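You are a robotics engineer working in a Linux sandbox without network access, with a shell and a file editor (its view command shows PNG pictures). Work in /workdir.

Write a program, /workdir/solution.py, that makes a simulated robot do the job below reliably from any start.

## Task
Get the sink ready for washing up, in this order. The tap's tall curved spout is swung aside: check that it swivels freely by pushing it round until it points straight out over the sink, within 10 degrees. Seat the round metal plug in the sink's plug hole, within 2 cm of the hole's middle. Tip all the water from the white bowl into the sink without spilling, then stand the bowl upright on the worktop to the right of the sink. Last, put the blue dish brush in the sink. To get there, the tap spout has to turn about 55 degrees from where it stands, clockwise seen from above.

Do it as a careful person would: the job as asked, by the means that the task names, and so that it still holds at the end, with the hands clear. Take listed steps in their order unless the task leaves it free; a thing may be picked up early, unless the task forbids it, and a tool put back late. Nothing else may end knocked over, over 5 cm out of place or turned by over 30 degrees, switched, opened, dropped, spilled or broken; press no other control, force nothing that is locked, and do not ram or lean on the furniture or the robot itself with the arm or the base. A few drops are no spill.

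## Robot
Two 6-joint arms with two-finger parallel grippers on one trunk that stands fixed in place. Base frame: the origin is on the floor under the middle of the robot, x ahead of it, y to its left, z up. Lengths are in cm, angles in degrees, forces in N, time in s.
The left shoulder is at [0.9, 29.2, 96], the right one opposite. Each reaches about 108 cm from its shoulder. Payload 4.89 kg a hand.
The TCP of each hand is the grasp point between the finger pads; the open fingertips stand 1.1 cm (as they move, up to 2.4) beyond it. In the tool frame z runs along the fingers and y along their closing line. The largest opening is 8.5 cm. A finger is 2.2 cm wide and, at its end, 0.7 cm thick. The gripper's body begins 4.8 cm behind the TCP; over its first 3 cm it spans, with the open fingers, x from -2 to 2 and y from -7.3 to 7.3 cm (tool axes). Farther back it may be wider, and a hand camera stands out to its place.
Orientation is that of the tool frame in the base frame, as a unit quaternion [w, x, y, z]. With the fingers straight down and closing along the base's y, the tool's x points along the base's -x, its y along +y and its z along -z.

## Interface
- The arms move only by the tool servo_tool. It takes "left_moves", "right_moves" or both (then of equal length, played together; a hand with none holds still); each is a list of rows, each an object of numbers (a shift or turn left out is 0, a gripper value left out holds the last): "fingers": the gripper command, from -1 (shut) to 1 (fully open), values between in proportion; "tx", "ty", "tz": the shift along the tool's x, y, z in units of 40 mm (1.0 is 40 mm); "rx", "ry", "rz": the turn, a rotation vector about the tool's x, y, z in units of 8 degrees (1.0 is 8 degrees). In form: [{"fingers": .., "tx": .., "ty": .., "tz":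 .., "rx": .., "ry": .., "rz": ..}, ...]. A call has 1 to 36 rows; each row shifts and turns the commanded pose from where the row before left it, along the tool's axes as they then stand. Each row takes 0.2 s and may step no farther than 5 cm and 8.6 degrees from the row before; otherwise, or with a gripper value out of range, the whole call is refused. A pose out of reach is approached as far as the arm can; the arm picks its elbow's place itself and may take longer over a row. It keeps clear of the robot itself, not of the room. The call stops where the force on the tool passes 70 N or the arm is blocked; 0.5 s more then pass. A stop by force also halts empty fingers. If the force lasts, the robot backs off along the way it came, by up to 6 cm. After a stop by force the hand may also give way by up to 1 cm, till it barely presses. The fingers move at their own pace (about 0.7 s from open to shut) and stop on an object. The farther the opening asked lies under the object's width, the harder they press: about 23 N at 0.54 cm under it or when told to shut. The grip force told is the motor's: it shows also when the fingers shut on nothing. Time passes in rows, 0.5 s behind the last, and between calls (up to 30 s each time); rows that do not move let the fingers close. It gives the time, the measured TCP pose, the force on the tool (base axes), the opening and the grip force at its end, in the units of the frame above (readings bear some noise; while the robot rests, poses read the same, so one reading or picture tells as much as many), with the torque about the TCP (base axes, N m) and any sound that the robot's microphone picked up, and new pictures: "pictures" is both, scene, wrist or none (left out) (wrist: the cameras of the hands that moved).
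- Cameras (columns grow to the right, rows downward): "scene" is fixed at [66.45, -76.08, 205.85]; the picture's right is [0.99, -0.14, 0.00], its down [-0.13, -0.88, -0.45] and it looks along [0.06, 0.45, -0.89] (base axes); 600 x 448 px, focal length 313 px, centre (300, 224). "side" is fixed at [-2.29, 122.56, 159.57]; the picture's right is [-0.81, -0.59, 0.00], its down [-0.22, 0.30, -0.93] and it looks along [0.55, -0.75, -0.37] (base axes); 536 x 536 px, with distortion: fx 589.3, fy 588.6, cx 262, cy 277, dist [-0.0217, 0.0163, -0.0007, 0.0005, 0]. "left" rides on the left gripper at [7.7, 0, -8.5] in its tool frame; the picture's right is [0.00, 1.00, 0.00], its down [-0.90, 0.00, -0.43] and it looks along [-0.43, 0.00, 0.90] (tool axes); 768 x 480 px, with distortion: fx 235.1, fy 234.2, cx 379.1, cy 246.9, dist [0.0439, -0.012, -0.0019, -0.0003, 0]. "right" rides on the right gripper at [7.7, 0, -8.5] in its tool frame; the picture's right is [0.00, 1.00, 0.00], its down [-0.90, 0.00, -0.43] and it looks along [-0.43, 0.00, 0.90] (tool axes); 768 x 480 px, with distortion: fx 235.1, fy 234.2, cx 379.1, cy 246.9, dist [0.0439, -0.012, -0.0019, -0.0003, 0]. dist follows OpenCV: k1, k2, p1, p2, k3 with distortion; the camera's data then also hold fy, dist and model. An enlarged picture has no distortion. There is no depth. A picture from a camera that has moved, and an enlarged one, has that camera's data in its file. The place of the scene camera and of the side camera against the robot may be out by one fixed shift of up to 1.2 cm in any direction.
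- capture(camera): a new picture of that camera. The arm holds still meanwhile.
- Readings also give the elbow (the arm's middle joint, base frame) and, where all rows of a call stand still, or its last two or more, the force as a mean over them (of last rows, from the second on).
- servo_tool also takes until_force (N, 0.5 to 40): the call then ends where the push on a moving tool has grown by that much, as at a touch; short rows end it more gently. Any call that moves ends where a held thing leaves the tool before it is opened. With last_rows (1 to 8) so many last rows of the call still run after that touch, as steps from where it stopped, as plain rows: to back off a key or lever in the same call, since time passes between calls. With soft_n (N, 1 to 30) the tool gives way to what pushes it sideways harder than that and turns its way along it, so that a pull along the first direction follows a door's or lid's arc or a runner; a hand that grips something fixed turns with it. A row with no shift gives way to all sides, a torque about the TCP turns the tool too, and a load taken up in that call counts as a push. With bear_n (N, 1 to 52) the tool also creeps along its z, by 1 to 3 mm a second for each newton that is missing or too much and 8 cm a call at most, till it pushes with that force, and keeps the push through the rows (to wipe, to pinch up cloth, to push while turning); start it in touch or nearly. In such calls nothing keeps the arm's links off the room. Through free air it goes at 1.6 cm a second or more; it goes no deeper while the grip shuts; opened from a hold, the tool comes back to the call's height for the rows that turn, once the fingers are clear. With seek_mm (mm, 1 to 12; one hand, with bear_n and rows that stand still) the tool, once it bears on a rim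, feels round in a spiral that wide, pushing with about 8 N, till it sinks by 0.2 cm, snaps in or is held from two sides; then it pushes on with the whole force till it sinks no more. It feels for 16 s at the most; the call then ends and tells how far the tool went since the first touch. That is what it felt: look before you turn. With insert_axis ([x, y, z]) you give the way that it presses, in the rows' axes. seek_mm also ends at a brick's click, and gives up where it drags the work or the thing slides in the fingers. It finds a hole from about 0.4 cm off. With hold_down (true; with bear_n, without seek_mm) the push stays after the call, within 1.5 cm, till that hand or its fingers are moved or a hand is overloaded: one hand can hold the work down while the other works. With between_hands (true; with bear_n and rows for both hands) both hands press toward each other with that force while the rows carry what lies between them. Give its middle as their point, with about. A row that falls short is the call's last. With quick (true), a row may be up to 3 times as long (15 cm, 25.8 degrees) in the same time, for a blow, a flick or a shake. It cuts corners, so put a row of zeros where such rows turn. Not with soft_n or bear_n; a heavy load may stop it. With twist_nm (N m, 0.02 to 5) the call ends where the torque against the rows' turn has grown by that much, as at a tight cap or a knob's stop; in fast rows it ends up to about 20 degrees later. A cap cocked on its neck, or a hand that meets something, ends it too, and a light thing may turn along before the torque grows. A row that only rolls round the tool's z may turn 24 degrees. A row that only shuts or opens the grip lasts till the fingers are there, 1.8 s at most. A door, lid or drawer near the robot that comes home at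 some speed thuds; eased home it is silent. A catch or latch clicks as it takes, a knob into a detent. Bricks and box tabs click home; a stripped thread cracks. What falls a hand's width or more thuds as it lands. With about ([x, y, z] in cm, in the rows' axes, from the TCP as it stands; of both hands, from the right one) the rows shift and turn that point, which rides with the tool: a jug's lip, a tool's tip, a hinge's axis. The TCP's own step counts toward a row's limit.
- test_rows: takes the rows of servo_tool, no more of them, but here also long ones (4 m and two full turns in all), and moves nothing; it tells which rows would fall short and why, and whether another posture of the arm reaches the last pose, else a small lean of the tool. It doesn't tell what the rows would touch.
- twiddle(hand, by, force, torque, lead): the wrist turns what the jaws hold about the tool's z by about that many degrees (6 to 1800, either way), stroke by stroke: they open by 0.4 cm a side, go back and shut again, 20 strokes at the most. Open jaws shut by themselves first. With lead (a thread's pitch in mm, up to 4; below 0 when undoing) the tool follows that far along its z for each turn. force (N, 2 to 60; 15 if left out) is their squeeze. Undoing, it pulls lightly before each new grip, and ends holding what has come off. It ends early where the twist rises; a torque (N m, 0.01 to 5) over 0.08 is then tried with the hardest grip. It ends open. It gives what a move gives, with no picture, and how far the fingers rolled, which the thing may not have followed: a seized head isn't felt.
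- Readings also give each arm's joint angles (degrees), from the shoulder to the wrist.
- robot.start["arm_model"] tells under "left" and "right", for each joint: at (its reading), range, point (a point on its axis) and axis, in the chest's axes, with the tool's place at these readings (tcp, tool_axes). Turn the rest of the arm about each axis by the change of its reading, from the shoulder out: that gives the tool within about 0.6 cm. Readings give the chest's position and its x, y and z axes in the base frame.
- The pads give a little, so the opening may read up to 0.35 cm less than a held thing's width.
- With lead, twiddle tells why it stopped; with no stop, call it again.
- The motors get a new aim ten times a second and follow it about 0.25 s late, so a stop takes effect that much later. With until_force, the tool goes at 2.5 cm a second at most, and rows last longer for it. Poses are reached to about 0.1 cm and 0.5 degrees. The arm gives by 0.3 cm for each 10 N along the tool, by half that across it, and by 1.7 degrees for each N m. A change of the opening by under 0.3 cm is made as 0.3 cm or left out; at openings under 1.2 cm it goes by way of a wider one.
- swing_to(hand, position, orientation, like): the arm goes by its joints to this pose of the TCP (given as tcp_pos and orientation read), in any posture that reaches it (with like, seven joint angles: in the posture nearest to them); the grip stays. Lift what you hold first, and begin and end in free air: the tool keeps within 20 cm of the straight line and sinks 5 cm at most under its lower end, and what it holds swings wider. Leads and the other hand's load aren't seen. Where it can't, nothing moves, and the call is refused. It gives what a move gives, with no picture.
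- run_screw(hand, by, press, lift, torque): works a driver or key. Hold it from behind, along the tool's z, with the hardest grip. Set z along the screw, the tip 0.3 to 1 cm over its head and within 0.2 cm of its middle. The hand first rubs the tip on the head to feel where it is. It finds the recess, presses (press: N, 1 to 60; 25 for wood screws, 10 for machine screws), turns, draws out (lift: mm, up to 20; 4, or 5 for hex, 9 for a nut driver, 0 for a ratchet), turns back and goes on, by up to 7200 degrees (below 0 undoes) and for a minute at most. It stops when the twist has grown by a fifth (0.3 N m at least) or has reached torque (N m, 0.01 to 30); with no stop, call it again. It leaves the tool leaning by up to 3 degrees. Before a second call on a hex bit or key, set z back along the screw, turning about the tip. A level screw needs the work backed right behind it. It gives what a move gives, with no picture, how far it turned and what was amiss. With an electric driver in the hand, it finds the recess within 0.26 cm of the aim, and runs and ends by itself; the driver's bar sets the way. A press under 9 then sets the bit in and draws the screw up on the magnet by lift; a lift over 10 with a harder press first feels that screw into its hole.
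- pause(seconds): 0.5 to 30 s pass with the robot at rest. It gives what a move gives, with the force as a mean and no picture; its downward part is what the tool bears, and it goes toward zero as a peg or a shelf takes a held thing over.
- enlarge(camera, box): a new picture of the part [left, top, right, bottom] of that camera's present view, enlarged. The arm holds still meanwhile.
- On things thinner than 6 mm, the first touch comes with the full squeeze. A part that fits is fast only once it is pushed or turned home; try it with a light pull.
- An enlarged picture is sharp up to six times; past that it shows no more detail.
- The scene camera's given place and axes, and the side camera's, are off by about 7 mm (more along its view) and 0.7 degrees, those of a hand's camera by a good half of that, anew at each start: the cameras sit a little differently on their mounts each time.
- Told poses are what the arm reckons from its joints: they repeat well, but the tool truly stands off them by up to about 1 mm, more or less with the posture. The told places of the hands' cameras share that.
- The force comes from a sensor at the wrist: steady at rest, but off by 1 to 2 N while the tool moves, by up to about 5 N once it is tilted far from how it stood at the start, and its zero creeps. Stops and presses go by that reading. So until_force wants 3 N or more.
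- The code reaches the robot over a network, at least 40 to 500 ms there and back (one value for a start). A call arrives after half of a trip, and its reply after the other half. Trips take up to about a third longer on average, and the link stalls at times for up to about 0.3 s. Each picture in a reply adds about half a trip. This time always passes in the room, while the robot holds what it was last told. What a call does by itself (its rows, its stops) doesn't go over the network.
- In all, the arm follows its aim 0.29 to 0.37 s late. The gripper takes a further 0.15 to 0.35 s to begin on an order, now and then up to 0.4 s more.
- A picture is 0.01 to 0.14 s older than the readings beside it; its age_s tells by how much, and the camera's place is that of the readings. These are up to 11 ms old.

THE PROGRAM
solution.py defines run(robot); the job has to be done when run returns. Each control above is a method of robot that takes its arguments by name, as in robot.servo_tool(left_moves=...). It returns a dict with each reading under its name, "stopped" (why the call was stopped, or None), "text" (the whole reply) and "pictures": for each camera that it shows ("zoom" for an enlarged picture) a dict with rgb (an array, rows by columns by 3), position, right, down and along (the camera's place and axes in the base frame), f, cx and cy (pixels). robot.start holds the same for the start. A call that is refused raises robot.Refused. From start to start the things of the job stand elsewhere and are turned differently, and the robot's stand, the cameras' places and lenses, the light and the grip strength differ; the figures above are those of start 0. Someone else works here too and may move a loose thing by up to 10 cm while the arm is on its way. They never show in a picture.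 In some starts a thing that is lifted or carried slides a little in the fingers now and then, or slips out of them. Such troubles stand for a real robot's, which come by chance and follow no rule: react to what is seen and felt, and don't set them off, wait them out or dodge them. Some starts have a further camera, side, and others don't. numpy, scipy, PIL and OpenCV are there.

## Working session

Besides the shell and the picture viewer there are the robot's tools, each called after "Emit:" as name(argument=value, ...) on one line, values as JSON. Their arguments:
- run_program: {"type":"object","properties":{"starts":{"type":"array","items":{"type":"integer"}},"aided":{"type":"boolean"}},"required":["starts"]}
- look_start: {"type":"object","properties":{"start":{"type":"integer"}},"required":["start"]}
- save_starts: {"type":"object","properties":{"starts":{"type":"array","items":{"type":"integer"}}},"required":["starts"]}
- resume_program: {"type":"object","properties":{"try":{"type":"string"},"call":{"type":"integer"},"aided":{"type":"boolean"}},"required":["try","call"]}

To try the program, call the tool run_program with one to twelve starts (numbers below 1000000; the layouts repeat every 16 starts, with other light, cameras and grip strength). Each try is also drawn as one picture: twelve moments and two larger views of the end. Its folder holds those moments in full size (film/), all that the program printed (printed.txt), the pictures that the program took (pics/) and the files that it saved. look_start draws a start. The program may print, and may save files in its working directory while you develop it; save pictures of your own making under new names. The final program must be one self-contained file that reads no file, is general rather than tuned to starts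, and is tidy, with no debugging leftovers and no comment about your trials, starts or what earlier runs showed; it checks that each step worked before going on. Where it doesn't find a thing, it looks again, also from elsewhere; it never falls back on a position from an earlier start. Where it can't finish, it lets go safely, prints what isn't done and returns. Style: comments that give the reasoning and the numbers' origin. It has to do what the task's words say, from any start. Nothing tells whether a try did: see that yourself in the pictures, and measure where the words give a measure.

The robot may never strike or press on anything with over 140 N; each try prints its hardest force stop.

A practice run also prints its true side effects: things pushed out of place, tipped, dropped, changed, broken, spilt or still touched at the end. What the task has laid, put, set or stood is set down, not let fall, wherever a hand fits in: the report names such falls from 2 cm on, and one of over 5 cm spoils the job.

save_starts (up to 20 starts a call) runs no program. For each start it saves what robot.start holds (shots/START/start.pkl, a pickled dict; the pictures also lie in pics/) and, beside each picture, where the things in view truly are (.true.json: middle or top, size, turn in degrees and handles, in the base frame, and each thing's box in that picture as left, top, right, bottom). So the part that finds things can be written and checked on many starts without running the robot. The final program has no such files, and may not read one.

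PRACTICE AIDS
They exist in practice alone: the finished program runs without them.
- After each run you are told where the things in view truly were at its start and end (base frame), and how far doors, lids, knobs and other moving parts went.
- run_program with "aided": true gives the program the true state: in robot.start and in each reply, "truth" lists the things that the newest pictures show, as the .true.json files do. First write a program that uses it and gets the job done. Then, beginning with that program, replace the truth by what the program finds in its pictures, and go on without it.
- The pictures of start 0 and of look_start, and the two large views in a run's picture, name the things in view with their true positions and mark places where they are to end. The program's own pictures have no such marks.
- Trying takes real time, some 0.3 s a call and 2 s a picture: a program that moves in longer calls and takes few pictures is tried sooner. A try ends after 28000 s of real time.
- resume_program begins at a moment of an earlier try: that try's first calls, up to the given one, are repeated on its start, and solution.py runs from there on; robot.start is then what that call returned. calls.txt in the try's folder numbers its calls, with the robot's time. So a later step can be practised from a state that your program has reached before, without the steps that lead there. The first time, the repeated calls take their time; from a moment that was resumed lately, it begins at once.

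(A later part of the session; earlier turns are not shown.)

```bash
cd /workdir && wc -l src/*.py && cat src/a_head.py src/b_model.py
```

```text
  140 src/a_head.py
  225 src/b_model.py
  310 src/c_vision.py
  135 src/d_hand.py
  524 src/e_job.py
   70 src/z_debug.py
 1404 total
"""Gets the sink ready for washing up: spout, plug, bowl of water, dish brush.

Lengths are in cm, angles in degrees, forces in N. Places are in the base frame, unless they
are called (u, v, w): those are measured from the point of the worktop's plane that lies over
the plug hole, u toward the wall, v to the left and w up.

The sizes of the things below were measured in enlarged, rectified pictures of them. Where the
things stand is found anew in the pictures, right before each is touched.
"""
import itertools
from collections import namedtuple

import cv2
import numpy as np
from scipy import ndimage
from scipy.spatial import KDTree
from scipy.spatial.transform import Rotation

X, Y, Z = np.eye(3)

# The worktop and the sink, as (u, v, w).
USUAL_TOP = 91.0             # standard worktop height: only the seed of the fit to the sink
FRONT_U, WALL_U = -34.5, 27.1
FLANGE_U, FLANGE_V = 25.5, 27.0      # half sizes of the sink's steel flange
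BASIN_U, BASIN_V = (-20.3, 14.3), 21.8
BASIN_CORNER, BASIN_DEPTH = 6.0, 17.0
DRAIN_RING = (2.0, 3.0)      # radii of the black seal in the plug hole

# The tap: a riser, a half circle and a short piece that hangs down, all of one tube.
TAP_U = 20.5
SPOUT_REACH, SPOUT_BEND_W, SPOUT_TIP_W, SPOUT_TUBE = 19.0, 25.2, 20.7, 1.1

# The loose things.
PLUG_R, PLUG_EDGE_H = 3.4, 0.35
KNOB_R, KNOB_H = 0.95, 2.15          # the knob's head: its radius and the height of its middle
BOWL_R, BOWL_H, BOWL_FOOT_R = 9.9, 8.5, 4.55
BRUSH_HEAD_X, BRUSH_HEAD_R, BRUSH_HEAD_H = 10.0, 2.1, 3.1    # from the middle of its 25 cm
BOTTLE_R, BOTTLE_H = 2.9, 20.5

FULL_GAP = 8.5
CALL_ROWS = 36


class Trouble(Exception):
    """A step can't be done."""


# --------------------------------------------------------------------------------------------
# Geometry
# --------------------------------------------------------------------------------------------

Pose = namedtuple("Pose", "p R")


def unit(v):
    return v / np.maximum(np.linalg.norm(v, axis=-1, keepdims=True), 1e-9)


def turn(axis, degrees):
    return Rotation.from_rotvec(unit(np.asarray(axis, float)) * np.radians(degrees)).as_matrix()


def heading(degrees):
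    """The level unit vector (or vectors) at this angle from the base's x."""
    a = np.radians(degrees)
    return np.stack([np.cos(a), np.sin(a), np.zeros_like(a)], -1)


def bearing(v):
    return float(np.degrees(np.arctan2(v[1], v[0])))


def wrap(degrees):
    return (degrees + 180.0) % 360.0 - 180.0


def level_distance(a, b):
    return float(np.hypot(a[0] - b[0], a[1] - b[1]))


def compose(a, b):
    return Pose(a.p + a.R @ b.p, a.R @ b.R)


def invert(a):
    return Pose(-a.R.T @ a.p, a.R.T)


def shifted(pose, by):
    return Pose(pose.p + by, pose.R)


def backed(pose, by):
    """The tool drawn back along its fingers."""
    return shifted(pose, -by * pose.R[:, 2])


def upright(place, yaw):
    return Pose(np.asarray(place, float), turn(Z, yaw))


def tool_axes(yaw, lean=0.0, toward=0.0):
    """Fingers down with the camera looking along `yaw`, then their tips swung by `lean` toward
    the heading `toward`."""
    return turn(np.cross(heading(toward), Z), lean) @ turn(Z, yaw) @ np.diag([-1.0, 1.0, -1.0])


def tip_reach(gap):
    """How far the fingertips stand beyond the TCP: 2.4 shut, 1.1 open, on the links' arc."""
    return 2.4 - 1.3 * (gap / FULL_GAP) ** 2.5


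def leg(a, b, anchor=np.zeros(3), step=3.0, swing=7.0, long_way=False, eased=False):
    """Poses from a to b (both included) on which the tool's point `anchor` goes straight.

    Eased, the speed rises and falls as a half sine, once for each call that the leg takes;
    `step` and `swing` are then its peak."""
    spin = Rotation.from_matrix(b.R @ a.R.T).as_rotvec()
    angle = np.linalg.norm(spin)
    if long_way:
        spin, angle = spin * (1 - 2 * np.pi / angle), 2 * np.pi - angle
    start, end = a.p + a.R @ anchor, b.p + b.R @ anchor
    way = np.linalg.norm(end - start) + angle * np.linalg.norm(anchor)
    count = max(way / step, np.degrees(angle) / swing, 0.1) * (np.pi / 2 if eased else 1.0)
    calls = int(np.ceil(count / (CALL_ROWS - 2))) if eased else 1
    s = np.linspace(0, calls, calls * int(np.ceil(count / calls)) + 1)
    if eased:
        s = (s // 1 + (1 - np.cos(np.pi * (s % 1))) / 2) / calls
    R = Rotation.from_rotvec(s[:, None] * spin).as_matrix() @ a.R
    return Pose(start + s[:, None] * (end - start) - R @ anchor, R)


def joined(legs):
    return Pose(*(np.concatenate([parts[0][:1]] + [part[1:] for part in parts])
                  for parts in zip(*legs)))


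def through(poses, **how):
    """The straight legs through these poses, as one path."""
    return joined([leg(a, b, **how) for a, b in zip(poses, poses[1:])])
# --------------------------------------------------------------------------------------------
# The arm and the room as solids. The controller keeps clear of the robot only, so every path
# is tried on these first.
# --------------------------------------------------------------------------------------------

def balls_between(a, b, count):
    return [a + (b - a) * s for s in np.linspace(0, 1, count)]


def hand_balls(gap):
    """Rows of x, y, z, radius in the tool frame; the first four are the fingers."""
    half, tip = gap / 2, tip_reach(gap)
    fingers = [(0, s * (half + out), tip - back, 1.1)
               for s in (-1, 1) for out, back in ((0.1, 1.0), (0.5, 3.0))]
    links = [(0, s * min(half + 2.3, 5.3), tip - 5.5, 2.0) for s in (-1, 1)]
    knuckles = [(0, s * 4.8, -8.0, 2.4) for s in (-1, 1)]
    body = [(0, 0, z, 4.2) for z in (-9.0, -12.5, -16.0, -19.5, -23.0, -26.2)]
    camera = [(8.3, 0, -9.8, 3.3), (5.0, 0, -11.5, 2.2), (-5.0, 0, -10.5, 2.8)]
    return np.array(fingers + links + knuckles + body + camera, float)


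class Arm:
    """One arm in the posture it starts in (elbow up), solved in closed form."""

    def __init__(self, start, hand):
        model = start["arm_model"][hand]
        axes = np.array(start["chest axes"]).T
        point = np.array(model["point"]) @ axes.T + start["chest position"]
        tcp = axes @ model["tcp"] + start["chest position"]
        self.side = 1 if hand == "right" else -1
        self.base = point[0]
        across = unit(point[1] - point[0])
        offset = (point - self.base) @ across
        in_plane = point - offset[:, None] * across
        self.upper_offset, self.fore_offset, self.wrist_offset = offset[[1, 3, 5]]
        self.upper = np.linalg.norm(in_plane[3] - in_plane[1])
        self.fore = np.linalg.norm(in_plane[4] - in_plane[3])
        along = axes @ np.array(model["tool_axes"][2])
        self.tool = (tcp - point[5]) @ along
        self.wrist = np.linalg.norm(tcp - self.tool * along - point[5])

    def outward(self, place):
        """The heading of the arm's plane when its wrist is over this place."""
        d = place - self.base
        return bearing(d) - self.side * np.degrees(
            np.arcsin(min(1.0, self.wrist_offset / np.hypot(d[0], d[1]))))

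    def links(self, path):
        """Balls that cover the links at each pose, their radii, and what the joints have left
        before a limit, in cm or the like."""
        z_tool, x_tool = path.R[:, :, 2], path.R[:, :, 0]
        hub = path.p - self.tool * z_tool
        d = hub - self.base
        radius = np.hypot(d[:, 0], d[:, 1])
        plane = np.arctan2(d[:, 1], d[:, 0]) - self.side * np.arcsin(
            np.minimum(1.0, self.wrist_offset / radius))
        out = heading(np.degrees(plane))
        across = self.side * np.cross(Z, out)
        normal = self.side * np.cross(z_tool, across)
        link = unit(normal)
        wrist2 = hub - self.wrist * link
        wrist1 = wrist2 - (self.wrist_offset - self.fore_offset) * across
        ahead, above = np.sum((wrist1 - self.base) * out, 1), wrist1[:, 2] - self.base[2]
        span = np.hypot(ahead, above)
        rise = np.arctan2(above, ahead) + np.arccos(np.clip(
            (self.upper ** 2 + span ** 2 - self.fore ** 2) / (2 * self.upper * span), -1, 1))
        bend = self.base + self.upper * (np.cos(rise)[:, None] * out + np.sin(rise)[:, None] * Z)
        elbow = bend + self.fore_offset * across
        roll = np.degrees(np.unwrap(np.arctan2(
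            np.sum(np.cross(x_tool, link) * z_tool, 1), -np.sum(link * x_tool, 1))))
        # Radii: the links' and housings' own, as the fixed cameras show them, rounded up.
        parts = [(balls_between(self.base + self.upper_offset * across,
                                bend + self.upper_offset * across, 6)[2:], 5.5),
                 (balls_between(elbow + 2 * across, elbow + 14 * across, 3), 6.2),
                 (balls_between(elbow, wrist1, 10), 4.4),
                 (balls_between(wrist1 - 2 * across, wrist2, 4), 4.3),
                 (balls_between(wrist2 - link, hub, 4), 4.3)]
        centres = np.stack([c for balls, _ in parts for c in balls], 1)
        radii = np.array([r for balls, r in parts for _ in balls])
        left = np.min([
            2.0 * (self.upper + self.fore - span),       # a straight elbow
            span - 22.0, radius - 22.0,                  # folded, or over its own base
            20.0 * (np.linalg.norm(normal, axis=1) - 0.3),   # the wrist's singularity
            (175.0 - np.abs(roll)) / 5.0], 0)            # the last joint's range
        return centres, radii, left


Solid = namedtuple("Solid", "a b radius height")     # stands on the line a-b, grown by radius


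def solid_distance(solid, points):
    a, ab = solid.a[:2], solid.b[:2] - solid.a[:2]
    d = points[..., :2] - a
    s = np.clip(d @ ab / max(ab @ ab, 1e-9), 0, 1)
    aside = np.linalg.norm(d - s[..., None] * ab, axis=-1) - solid.radius
    over = points[..., 2] - solid.a[2] - solid.height
    return np.where((aside > 0) & (over > 0), np.hypot(aside, over), np.maximum(aside, over))


class Kitchen:
    """The sink's frame, the spout's angle and the loose things as they were last seen."""

    def __init__(self, frame):
        self.frame = frame
        self.yaw = bearing(frame.R[:, 0])
        self.top = frame.p[2]
        self.spout = []          # the angles at which the spout may stand; 0 is straight out
        self.solids = {}

    def at(self, u, v, w=0.0):
        return self.frame.p + self.frame.R @ np.array([u, v, w], float)

    def local(self, points):
        return (points - self.frame.p) @ self.frame.R

    def spout_way(self, angle):
        return heading(self.yaw + 180.0 + angle)

    def spout_end(self, angle, w):
        return self.at(TAP_U, 0, w) + SPOUT_REACH * self.spout_way(angle)

    def inside_basin(self, points):
        """How far the points lie inside the basin's walls, seen from above."""
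        q = self.local(points)
        du = np.abs(q[..., 0] - np.mean(BASIN_U)) - (np.ptp(BASIN_U) / 2 - BASIN_CORNER)
        dv = np.abs(q[..., 1]) - (BASIN_V - BASIN_CORNER)
        return BASIN_CORNER - (np.hypot(np.maximum(du, 0), np.maximum(dv, 0))
                               + np.minimum(np.maximum(du, dv), 0))

    def places(self, near=None, within=np.inf):
        """Grids of the places where a thing may stand: on the worktop, and in the basin."""
        uv = grid([(FRONT_U + WALL_U) / 2, 0, 0], [(WALL_U - FRONT_U) / 2, 100, 0],
                  [PLACE_STEP, PLACE_STEP, 0])
        places = self.frame.p + uv @ self.frame.R.T
        if near is not None:
            places = places[np.linalg.norm((places - near)[:, :2], axis=1) < within]
        inside = self.inside_basin(places)
        return places[inside < 0], places[inside > 2] - BASIN_DEPTH * Z

    def floor_in_sight(self, eye, places):
        """Those places on the basin's floor that its rim doesn't hide."""
        crossing = places + (eye - places) * (self.top - places[:, 2:]) / (eye[2] - places[:, 2:])
        return places[(self.inside_basin(crossing) > 0) | (eye[2] < self.top)]

    def worktop_distance(self, points):
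        q = self.local(points)
        before, w = FRONT_U - q[..., 0], q[..., 2]
        slab = np.where((before > 0) & (w > 0), np.hypot(before, w), np.maximum(before, w))
        inside = self.inside_basin(points)
        basin = np.minimum(np.hypot(inside, np.maximum(w, 0)), w + BASIN_DEPTH)
        return np.where(inside > 0, basin, slab)

    def spout_distance(self, points, angle):
        d = points - self.at(TAP_U, 0)
        way = self.spout_way(angle)
        r, aside, w = d @ way, d @ np.cross(Z, way), d[..., 2]
        bend = SPOUT_REACH / 2
        arc = np.abs(np.hypot(r - bend, w - SPOUT_BEND_W) - bend)
        straight = np.minimum(np.abs(r), np.hypot(r - SPOUT_REACH, np.maximum(SPOUT_TIP_W - w, 0)))
        return np.hypot(np.where(w > SPOUT_BEND_W, arc, straight), aside) - SPOUT_TUBE

    def distance(self, points, ignore=()):
        """From the points to the wall, the tap and the loose things."""
        # The tap's body and its lever, which stands 7 cm to the right and 17 cm high.
        body = Solid(self.at(TAP_U, 0), self.at(TAP_U, -7.0), 3.0, 17.5)
        d = [WALL_U - self.local(points)[..., 0], solid_distance(body, points)]
        d += [solid_distance(solid, points) for name, solids in self.solids.items()
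              for solid in solids if name not in ignore]
        if "spout" not in ignore:
            d += [self.spout_distance(points, angle) for angle in self.spout]
        return np.min(d, 0)

    def slack(self, arm, path, gap, load=None, ignore=(), landing=False):
        """The least room that the arm, the hand and its load have anywhere on the path.

        `load` holds balls in the tool frame. With `landing`, the fingers and the load are meant
        to come down to the surface under them, so that doesn't count."""
        centres, radii, left = arm.links(path)
        hand = hand_balls(gap)
        low = np.arange(len(hand)) < 6
        if load is not None:
            hand, low = np.vstack([hand, load]), np.r_[low, np.ones(len(load), bool)]
        riding = path.p[:, None] + np.einsum("nij,mj->nmi", path.R, hand[:, :3])
        lifted = riding + (5.0 if landing else 0.0) * low[:, None] * Z
        forearm = slice(7, 18)
        own = (np.linalg.norm(riding[:, :, None] - centres[:, None, forearm], axis=-1)
               - hand[:, 3, None] - radii[forearm])
        return min(left.min(), own.min() + 2.0,
                   (self.worktop_distance(centres) - radii).min(),
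                   (self.distance(centres, [n for n in ignore if n != "spout"]) - radii).min(),
                   (self.worktop_distance(lifted) - hand[:, 3]).min(),
                   (self.distance(riding, ignore) - hand[:, 3]).min())


def plug_balls():
    return np.array([(*(2.9 * heading(a))[:2], 0.5, 0.5) for a in range(0, 360, 45)])


def bowl_balls():
    """Points on the bowl's rim, belly and foot, from the middle of its foot."""
    rings = ((BOWL_R, BOWL_H, 24), (8.6, 4.2, 16), (BOWL_FOOT_R, 0.0, 8))
    return np.array([(*(r * heading(360.0 * i / n))[:2], h, 0.1)
                     for r, h, n in rings for i in range(n)])


def brush_height(x):
    """Of the middle of the handle, as the brush stands on its bristles and its tail."""
    return np.interp(x, [-11.5, -6.5, 0.0, 5.0, 7.0], [0.8, 1.3, 2.4, 3.2, 3.3])


def brush_half_width(x):
    return np.interp(x, [-4.0, 0.5, 4.0, 8.0], [1.15, 0.85, 0.8, 1.0])


def brush_balls():
    """The brush from its middle on the ground, with its head toward +x."""
    handle = [(x, 0, brush_height(x), 1.0) for x in np.linspace(-11.5, 7, 9)]
    return np.array(handle + [(BRUSH_HEAD_X, 0, 2.5, 2.6)])


def carried(balls, hold):
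    """A thing's balls in the tool frame; `hold` is the tool's pose in the thing's frame."""
    return np.c_[(balls[:, :3] - hold.p) @ hold.R, balls[:, 3]]
```

```bash
cd /workdir && cat src/c_vision.py src/d_hand.py
```

```text
# --------------------------------------------------------------------------------------------
# Seeing. Each thing's outline is projected into a hand camera's picture, and the place is
# sought at which the contrast across that outline is highest.
# --------------------------------------------------------------------------------------------

PLACE_STEP = 0.4     # of the grid of places that is searched: the width of the bowl's rim


class View:
    """One picture of a hand camera. Colours are kept as logarithms, so that a difference is a
    contrast whatever the exposure, and a colour cast only adds a constant."""

    def __init__(self, picture, camera):
        self.camera = camera
        self.focal = np.array([picture["f"], picture.get("fy", picture["f"])])
        self.middle = np.array([picture["cx"], picture["cy"]])
        self.dist = picture.get("dist", np.zeros(5))
        logs = np.log(picture["rgb"].astype(np.float32) + 6.0)
        self.light = cv2.GaussianBlur(logs.mean(2), (0, 0), 0.7)
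        red, green, blue = np.moveaxis(cv2.GaussianBlur(logs, (0, 0), 1.2), 2, 0)
        self.blue, self.green = blue - red, green - (red + blue) / 2

    def hide(self, balls):
        """Blanks what these balls (rows of x, y, z, radius) cover."""
        rows, columns = np.indices(self.light.shape)
        rays = unit(np.dstack([(np.dstack([columns, rows]) - self.middle) / self.focal,
                               np.ones(rows.shape)]))
        for ball in balls:
            centre = (ball[:3] - self.camera.p) @ self.camera.R
            covered = rays @ centre > np.sqrt(max(centre @ centre - ball[3] ** 2, 0.0))
            for image in (self.light, self.blue, self.green):
                image[covered] = np.nan

    def pixels(self, points):
        q = (points - self.camera.p) @ self.camera.R
        # Beyond 68 degrees off the axis the lens model folds back; that is off the picture.
        ahead = q[..., 2] > 0.4 * np.hypot(q[..., 0], q[..., 1])
        depth = np.where(ahead, q[..., 2], 1.0)
        x, y = q[..., 0] / depth, q[..., 1] / depth
        k1, k2, p1, p2, k3 = self.dist
        r2 = x * x + y * y
        grow = 1 + r2 * (k1 + r2 * (k2 + r2 * k3))
        bent = np.stack([x * grow + 2 * p1 * x * y + p2 * (r2 + 2 * x * x),
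                         y * grow + 2 * p2 * x * y + p1 * (r2 + 2 * y * y)], -1)
        return np.where(ahead[..., None], bent * self.focal + self.middle, -9.0)

    def sample(self, image, points):
        """The image's values at these points; NaN where they aren't in sight."""
        where = np.moveaxis(self.pixels(points)[..., ::-1], -1, 0)
        return ndimage.map_coordinates(image, where, order=1, cval=np.nan)

    def step(self, points, across, image=None):
        """How much the image (by default the light) rises over these points in this way."""
        image = self.light if image is None else image
        return self.sample(image, points + across) - self.sample(image, points - across)


def vote(evidence, clear):
    """The share of an outline (the last axis) that has its evidence, from -1 to 1.

    Evidence over `clear` counts no more, so that one strong edge doesn't outweigh the rest. Up
    to a third of the outline may be out of sight without loss."""
    seen = np.maximum(np.isfinite(evidence).sum(-1), evidence.shape[-1] * 2 / 3)
    return np.nansum(np.tanh(evidence / clear), -1) / seen


def grid(start, spans, steps):
    counts = [round(span / step) if step else 0 for span, step in zip(spans, steps)]
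    lines = [s + np.arange(-n, n + 1) * step for s, n, step in zip(start, counts, steps)]
    return np.stack(np.meshgrid(*lines, indexing="ij"), -1).reshape(-1, len(lines))


def search(score, candidates, steps, rounds=4):
    """The best of the candidates, refined on ever finer grids, and its score.

    `score` takes rows of parameters and how fine the grid is (1 at first)."""
    steps, fine = np.array(steps, float), 1.0
    for _ in range(rounds + 1):
        scores = np.concatenate([score(part, fine) for part in
                                 np.array_split(candidates, len(candidates) // 2000 + 1)])
        best = candidates[np.argmax(scores)]
        fine /= 2
        candidates = grid(best, 2 * fine * steps, fine * steps)
    return best, float(scores.max())


def camera_shift(view, tool):
    """How far the camera truly sits from its told place, in the tool frame, or None.

    The open fingers are 12 cm from it, where 0.4 cm of mounting error make 8 pixels and the
    0.4 degrees of tilt only 1.6. The pads are 2.2 cm wide with corners of 0.5 cm radius."""
    half, tip = FULL_GAP / 2 + 0.04, tip_reach(FULL_GAP)
    edges = ([((-1.1, half, z), (-0.6, -0.8, 0)) for z in np.linspace(-2.4, 0.3, 8)]
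             + [((x, half, tip), (0, -0.85, 0.5)) for x in np.linspace(-0.5, 0.5, 5)]
             + [((1.01, y, tip - 0.21), (0.82, 0, 0.58)) for y in np.linspace(4.4, 4.85, 6)])
    points, across = np.swapaxes(np.concatenate([edges, np.array(edges) * [1, -1, 1]]), 0, 1)

    def score(shifts, fine):
        places = tool.p + (points - shifts[:, None]) @ tool.R.T
        return vote(view.step(places, max(0.3 * fine, 0.07) * across @ tool.R.T), 0.6)

    shift, quality = search(score, grid([0] * 3, [1.5] * 3, [0.25] * 3), [0.25] * 3)
    return shift if quality > 0.35 else None


def sink_outline():
    """Points on the edges of the white worktop (round the flange, at the front and at the
    wall), and at each the way onto the worktop."""
    along, far = np.linspace(-0.85, 0.85, 16), np.linspace(30, 60, 6)
    edges = [((s * FLANGE_U, a * FLANGE_V, 0), s * X) for s in (-1, 1) for a in along[::2]]
    edges += [((a * FLANGE_U, s * FLANGE_V, 0), s * Y) for s in (-1, 1) for a in along]
    edges += [((FRONT_U, a * 60, 0), X) for a in along]
    edges += [((WALL_U, s * v, 0), -X) for s in (-1, 1) for v in far]
    return np.swapaxes(np.array(edges, float), 0, 1)


def placed(points, rows):
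    """The points of a thing's own frame at each row of x, y, z, yaw."""
    ahead = heading(rows[:, 3])[:, None]
    return (rows[:, None, :3] + points[:, :1] * ahead + points[:, 1:2] * np.cross(Z, ahead)
            + points[:, 2:3] * Z)


def find_sink(view):
    """The sink's frame, or None. All that borders on the worktop is darker than it."""
    points, onto = sink_outline()

    def score(rows, fine):
        width = max(1.5 * fine, 0.3) * onto
        return vote(view.sample(view.light, placed(points + width, rows))
                    - view.sample(view.light, placed(points - width, rows)), 0.3)

    # Anywhere before the robot within its reach, and roughly facing it.
    steps = [1.5, 2.0, 2.0, 3.0]
    best, quality = search(score, grid([85, 10, USUAL_TOP, 0], [24, 40, 6, 12], steps), steps)
    return upright(best[:3], best[3]) if quality > 0.55 else None


def ring(count=40):
    return heading(np.arange(count) * 360.0 / count)


def find_hole(view, kitchen):
    """The plug hole's middle, by the black seal in it; None if that doesn't show."""
    rays, floor = ring(), kitchen.at(0, 0, -BASIN_DEPTH)

    def score(rows, fine):
        centres = np.c_[rows, np.full(len(rows), floor[2])][:, None]
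        light = [view.sample(view.light, centres + r * rays) for r in (1.4, 2.5, 3.7)]
        return vote(np.minimum(light[0], light[2]) - light[1], 1.0)

    best, quality = search(score, grid(floor[:2], [3, 3], [0.3, 0.3]), [0.3, 0.3], 3)
    return np.r_[best, floor[2]] if quality > 0.3 else None


def find_spout(views, kitchen):
    """The spout's angle, or None. Chrome mirrors everything, so the evidence is any edge that
    runs along the tube: the light varies across it and not along it."""
    bend = np.radians(np.linspace(50, 180, 20))
    radius = SPOUT_REACH / 2
    out = np.r_[radius * (1 - np.cos(bend)), np.full(4, SPOUT_REACH)]
    up = np.r_[SPOUT_BEND_W + radius * np.sin(bend), np.linspace(SPOUT_BEND_W - 1, SPOUT_TIP_W + 0.5, 4)]
    angles = np.arange(-100.0, 100.1, 0.5)
    tube = (kitchen.at(TAP_U, 0) + out[:, None] * kitchen.spout_way(angles)[:, None]
            + up[:, None] * Z)
    riser = kitchen.at(TAP_U, 0) + np.arange(0, SPOUT_BEND_W + 3)[:, None] * Z
    total = np.zeros(len(angles))
    for view in views:
        along = unit(np.gradient(tube, axis=1))
        across = unit(np.cross(along, tube - view.camera.p))
        # Both of the tube's sides have to show as an edge.
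        sides = [np.abs(view.step(tube + s * SPOUT_TUBE * across, 0.3 * across)) for s in (-1, 1)]
        beside = [np.abs(view.step(tube + s * (SPOUT_TUBE + 0.9) * across, 0.3 * across)) for s in (-1, 1)]
        evidence = np.tanh(np.minimum(*sides) / 0.1) + np.tanh(sum(sides) / 0.4) - np.tanh(sum(beside) / 0.4)
        # The riser's edges would pass for the spout's.
        apart = np.linalg.norm(unit(tube - view.camera.p)[:, :, None]
                               - unit(riser - view.camera.p), axis=-1).min(-1)
        evidence[apart * np.linalg.norm(riser[-1] - view.camera.p) < 2.0] = np.nan
        total += vote(evidence, 1.5) / len(views)
    return float(angles[np.argmax(total)]) if total.max() > 0.35 else None


def on_level(rows, z):
    return np.c_[rows[:, :2], np.full(len(rows), z)]


def best_place(score, places, least, sized=False):
    """The best of these places, which lie on one level, as a frame; None below `least`.

    With `sized`, the thing's height is fitted too, by its size in the picture."""
    if not len(places):
        return None
    best, quality = search(lambda rows, fine: score(rows[:, None], fine), places,
                           [PLACE_STEP, PLACE_STEP, PLACE_STEP if sized else 0.0], 3)
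    return upright(best, 0.0) if quality > least else None


def find_plug(view, places):
    """The plug on the worktop: a round edge, with the tone of steel inside it."""
    rays = ring()

    def score(middles, fine):
        middles = middles + PLUG_EDGE_H * Z
        edge = view.step(middles + PLUG_R * rays, max(0.35 * fine, 0.12) * rays)
        darker, warmer = (view.step(middles + 3.2 * rays[::2], rays[::2], image)
                          for image in (view.light, view.blue))
        # Against the worktop, steel is about 0.6 darker and 0.27 less blue.
        steel = np.minimum(0.45 - np.abs(darker - 0.65), 0.3 - np.abs(warmer - 0.3))
        return np.minimum(vote(edge, 0.15), vote(steel, 0.05) + 0.4)

    return best_place(score, places, 0.55)


def find_sunk_plug(view, places):
    """The plug on the sink's floor, steel on steel."""
    rays = ring()

    def score(middles, fine):
        middles = middles + PLUG_EDGE_H * Z
        edge = np.abs(view.step(middles + PLUG_R * rays, max(0.3 * fine, 0.12) * rays))
        return vote(edge, 0.15)

    return best_place(score, places, 0.3)


def find_bowl(view, places):
    """White on white, only the bowl's rim shows: a thin line, lighter than the wall inside."""
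    rays = ring(48)

    def score(middles, fine):
        rim, aside = middles + (BOWL_R - 0.1) * rays + BOWL_H * Z, max(0.8 * fine, 0.45) * rays
        inner, line, outer = (view.sample(view.light, rim + s * aside) for s in (-1, 0, 1))
        return vote(np.minimum(line - inner, line - outer + 0.02), 0.05)

    return best_place(score, places, 0.3, sized=True)


def water_share(view, bowl):
    """The share of the bowl's inside, as far as it is in sight, that has water's teal tint."""
    slope, around = np.radians(np.arange(8, 66, 3.0)), ring(48)
    wall = ((1.05 + 8.3 * np.cos(slope))[:, None, None] * around
            + (8.8 - 8.3 * np.sin(slope))[:, None, None] * Z).reshape(-1, 3)
    bottom = np.concatenate([r * ring(int(8 * r)) for r in (1, 2, 3, 4)]) + 0.8 * Z
    points = np.concatenate([wall, bottom])
    eye = (view.camera.p - bowl.p) @ bowl.R
    crossing = points + (eye - points) * ((BOWL_H - points[:, 2:]) / (eye[2] - points[:, 2:]))
    points = points[np.hypot(crossing[:, 0], crossing[:, 1]) < BOWL_R - 1.2]
    places = bowl.p + points @ bowl.R.T
    teal = view.sample(view.green, places) + view.sample(view.blue, places) / 2
    teal = teal[np.isfinite(teal)]
    return teal


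def brush_outline():
    """Points on the edge of the brush's blue, and the outward way at each, in its frame."""
    x = np.linspace(-11.5, 7.0, 12)
    spine = np.c_[x, 0 * x, brush_height(x)]
    head = np.array([BRUSH_HEAD_X, 0, BRUSH_HEAD_H])
    rays = heading(np.linspace(-135, 135, 16))
    points = [spine + s * brush_half_width(x)[:, None] * Y for s in (-1, 1)]
    outward = [np.tile(s * Y, (len(x), 1)) for s in (-1, 1)]
    return (np.concatenate(points + [head + BRUSH_HEAD_R * rays, [[-12.4, 0, 0.8]] * 3]),
            np.concatenate(outward + [rays, [-X] * 3]))


def find_brush(view, places):
    """The brush's frame, with x toward its head, or None."""
    points, outward = brush_outline()
    blue = view.sample(view.blue, places + 2.2 * Z)
    if not np.isfinite(blue).any():
        return None
    places = places[blue > np.nanmedian(blue) + 0.3][::3]
    if not len(places):
        return None

    def score(rows, fine):
        width = max(1.0 * fine, 0.4) * outward
        return vote(view.sample(view.blue, placed(points - width, rows))
                    - view.sample(view.blue, placed(points + width, rows)), 0.4)

    yaws = np.arange(0, 360, 5.0)
    candidates = np.c_[np.repeat(places, len(yaws), 0), np.tile(yaws, len(places))]
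    best, quality = search(score, candidates, [0.8, 0.8, 0.0, 5.0])
    return upright(best[:3], best[3]) if quality > 0.6 else None


def find_bottle(view, places):
    """The washing-up liquid: dark at the foot and over its label, and green above that."""
    def score(middles, fine):
        toward = unit((view.camera.p - middles) * [1, 1, 0])
        aside = np.cross(Z, toward)
        front = middles + BOTTLE_R * toward
        dark = [view.sample(view.light, front + toward)
                - view.sample(view.light, front + h * Z + s * aside)
                for h in (0.6, 1.8, 12.0, 13.0) for s in (-1, 1)]
        green = [view.sample(view.green, middles + h * Z + s * aside)
                 - view.sample(view.green, front + toward)
                 for h in (16.0, 17.5) for s in (-1, 1)]
        return vote(np.hstack([np.hstack(dark) - 0.7, 3 * (np.hstack(green) - 0.12)]), 0.5)

    return best_place(score, places, 0.45)


def find_clutter(view, places):
    """Those places that aren't seen to be bare worktop, apart from what blue covers.

    Shadows and steel only make the white warmer; cloth, sponge and bottle shift its green."""
    green, blue = (view.sample(image, places) for image in (view.green, view.blue))
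    coloured = np.abs(green - np.nanmedian(green)) > 0.13
    return places[np.isnan(green) | (coloured & (blue < np.nanmedian(blue) + 0.25))]
# --------------------------------------------------------------------------------------------
# Moving
# --------------------------------------------------------------------------------------------

ROOMY = 3.5      # slack beyond which more is of no use: the models are good to about 1.5 cm
TIGHT = 0.7      # slack under which a path isn't taken


class Upset(Exception):
    """A move met something, or lost what it carried; the step is to be taken up anew."""


class Hand:
    """One arm with its gripper and its camera."""

    def __init__(self, robot, name):
        self.robot, self.name = robot, name
        self.arm = Arm(robot.start, name)
        self.readings = robot.start
        self.aim = self.pose()       # rows go on from the commanded pose, not the measured one
        self.home = self.aim
        self.shifts = []
        self.thing = None            # what it carries,
        self.load = None             # and balls round that in the tool frame

    def pose(self):
        w, x, y, z = self.readings[self.name + "_orientation"]
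        return Pose(np.array(self.readings[self.name + "_tcp_pos"], float),
                    Rotation.from_quat([x, y, z, w]).as_matrix())

    def gap(self):
        return self.readings[self.name + "_finger_gap"]

    def send(self, rows, **how):
        """Plays the rows; tells whether they were cut short."""
        self.readings = self.robot.servo_tool(**{self.name + "_moves": rows}, **how)
        pose = self.pose()
        off = np.linalg.norm(pose.p - self.aim.p)
        askew = np.degrees(Rotation.from_matrix(pose.R @ self.aim.R.T).magnitude())
        short = bool(self.readings["stopped"]) or off > 1.5 or askew > 5.0
        if short or off > 0.3 or askew > 1.0:
            self.aim = pose
        return short

    def follow(self, path, touch=None):
        """Goes through the path's poses; tells whether it was stopped on the way."""
        poses = list(map(Pose, *path))
        while poses:
            steps = [compose(invert(a), b) for a, b in zip([self.aim] + poses, poses[:CALL_ROWS])]
            rows = np.array([[*step.p / 4.0, *Rotation.from_matrix(step.R).as_rotvec(True) / 8.0]
                             for step in steps])
            if len(poses) > CALL_ROWS:
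                # The arm halts between calls: let that be where it is slow anyway.
                speed = np.linalg.norm(rows, axis=1)
                rows = rows[:np.flatnonzero(speed < speed[4:].min() + 0.1)[-1] + 1]
            self.aim, poses = poses[len(rows) - 1], poses[len(rows):]
            rows = [dict(zip(("tx", "ty", "tz", "rx", "ry", "rz"), row)) for row in rows.tolist()]
            if self.send(rows, **({"until_force": touch} if touch else {})):
                return True
        return False

    def move(self, path):
        """Through free air."""
        if self.follow(path):
            raise Upset(f"the {self.name} hand was stopped: {self.readings['stopped']}")

    def go(self, pose, step=3.0):
        self.move(leg(self.aim, pose, step=step, eased=True))

    def feel(self, pose, force, step):
        """Straight toward the pose, to the first touch; tells whether there was one.

        The stop takes 0.25 s and the arm gives 0.3 cm for 10 N, so rows of 0.2 cm (1 cm/s) add
        about 8 N to the force asked."""
        return self.follow(leg(self.aim, pose, step=step), force)

    def grip(self, gap):
        self.send([{"fingers": min(1.0, 2 * gap / FULL_GAP - 1)}])

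    def wait(self, seconds):
        self.readings = self.robot.pause(seconds=seconds)

    def look(self):
        picture = self.robot.capture(camera=self.name)["pictures"][self.name]
        told = Pose(np.array(picture["position"], float),
                    np.array([picture[key] for key in ("right", "down", "along")], float).T)
        view, tool = View(picture, told), self.pose()
        if self.gap() > FULL_GAP - 0.1 and len(self.shifts) < 7:
            shift = camera_shift(view, tool)
            self.shifts += [] if shift is None else [shift]
        if self.shifts:
            view.camera = shifted(told, tool.R @ np.median(self.shifts, 0))
        balls = hand_balls(self.gap())[:9]
        view.hide(np.c_[tool.p + balls[:, :3] @ tool.R.T, balls[:, 3] + 0.3])
        return view


def over_rim(kitchen, pose):
    """The pose drawn back along the fingers till it is clear of the basin, if it is in it."""
    depth = kitchen.top + 8.0 - pose.p[2]
    return backed(pose, depth / -pose.R[2, 2]) if depth > 9.0 else pose


def route(kitchen, hand, goal, step=4.0, swing=8.0, anchor=np.zeros(3)):
    """The shortest of a few ways to the goal that has room: straight, or lifted on the way and,
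    if need be, drawn toward the robot."""
    start, end = over_rim(kitchen, hand.aim), over_rim(kitchen, goal)
    how = dict(step=step, swing=swing, anchor=anchor, eased=True)

    def slack(path):
        return kitchen.slack(hand.arm, path, hand.gap(), hand.load)

    def lifted(pose, w, u):
        q = kitchen.local(pose.p)
        return Pose(kitchen.at(min(q[0], u), q[1], max(q[2], w)), pose.R)

    # No way has more room than its ends.
    wanted = min(ROOMY, slack(leg(start, start)) - 0.3, slack(leg(end, end)) - 0.3)
    best, most = None, -np.inf
    for u, w in itertools.product((np.inf, -18.0, -30.0), (0.0, 12.0, 20.0, 28.0, 36.0)):
        a, b = lifted(start, w, u), lifted(end, w, u)
        spin = Rotation.from_matrix(b.R @ a.R.T).magnitude()
        for long_way in (False, True)[:1 + (spin > 0.5)]:
            path = joined([leg(start, a, **how), leg(a, b, long_way=long_way, **how),
                           leg(b, end, **how)])
            room = slack(path)
            if room > most:
                best, most = path, room
            if most >= wanted:
                break
        if most >= wanted:
            break
    if most < min(TIGHT, wanted - 0.5):
        raise Trouble(f"the {hand.name} hand has no free way")
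    return joined([leg(hand.aim, start, **how), best, leg(end, goal, **how)])
```

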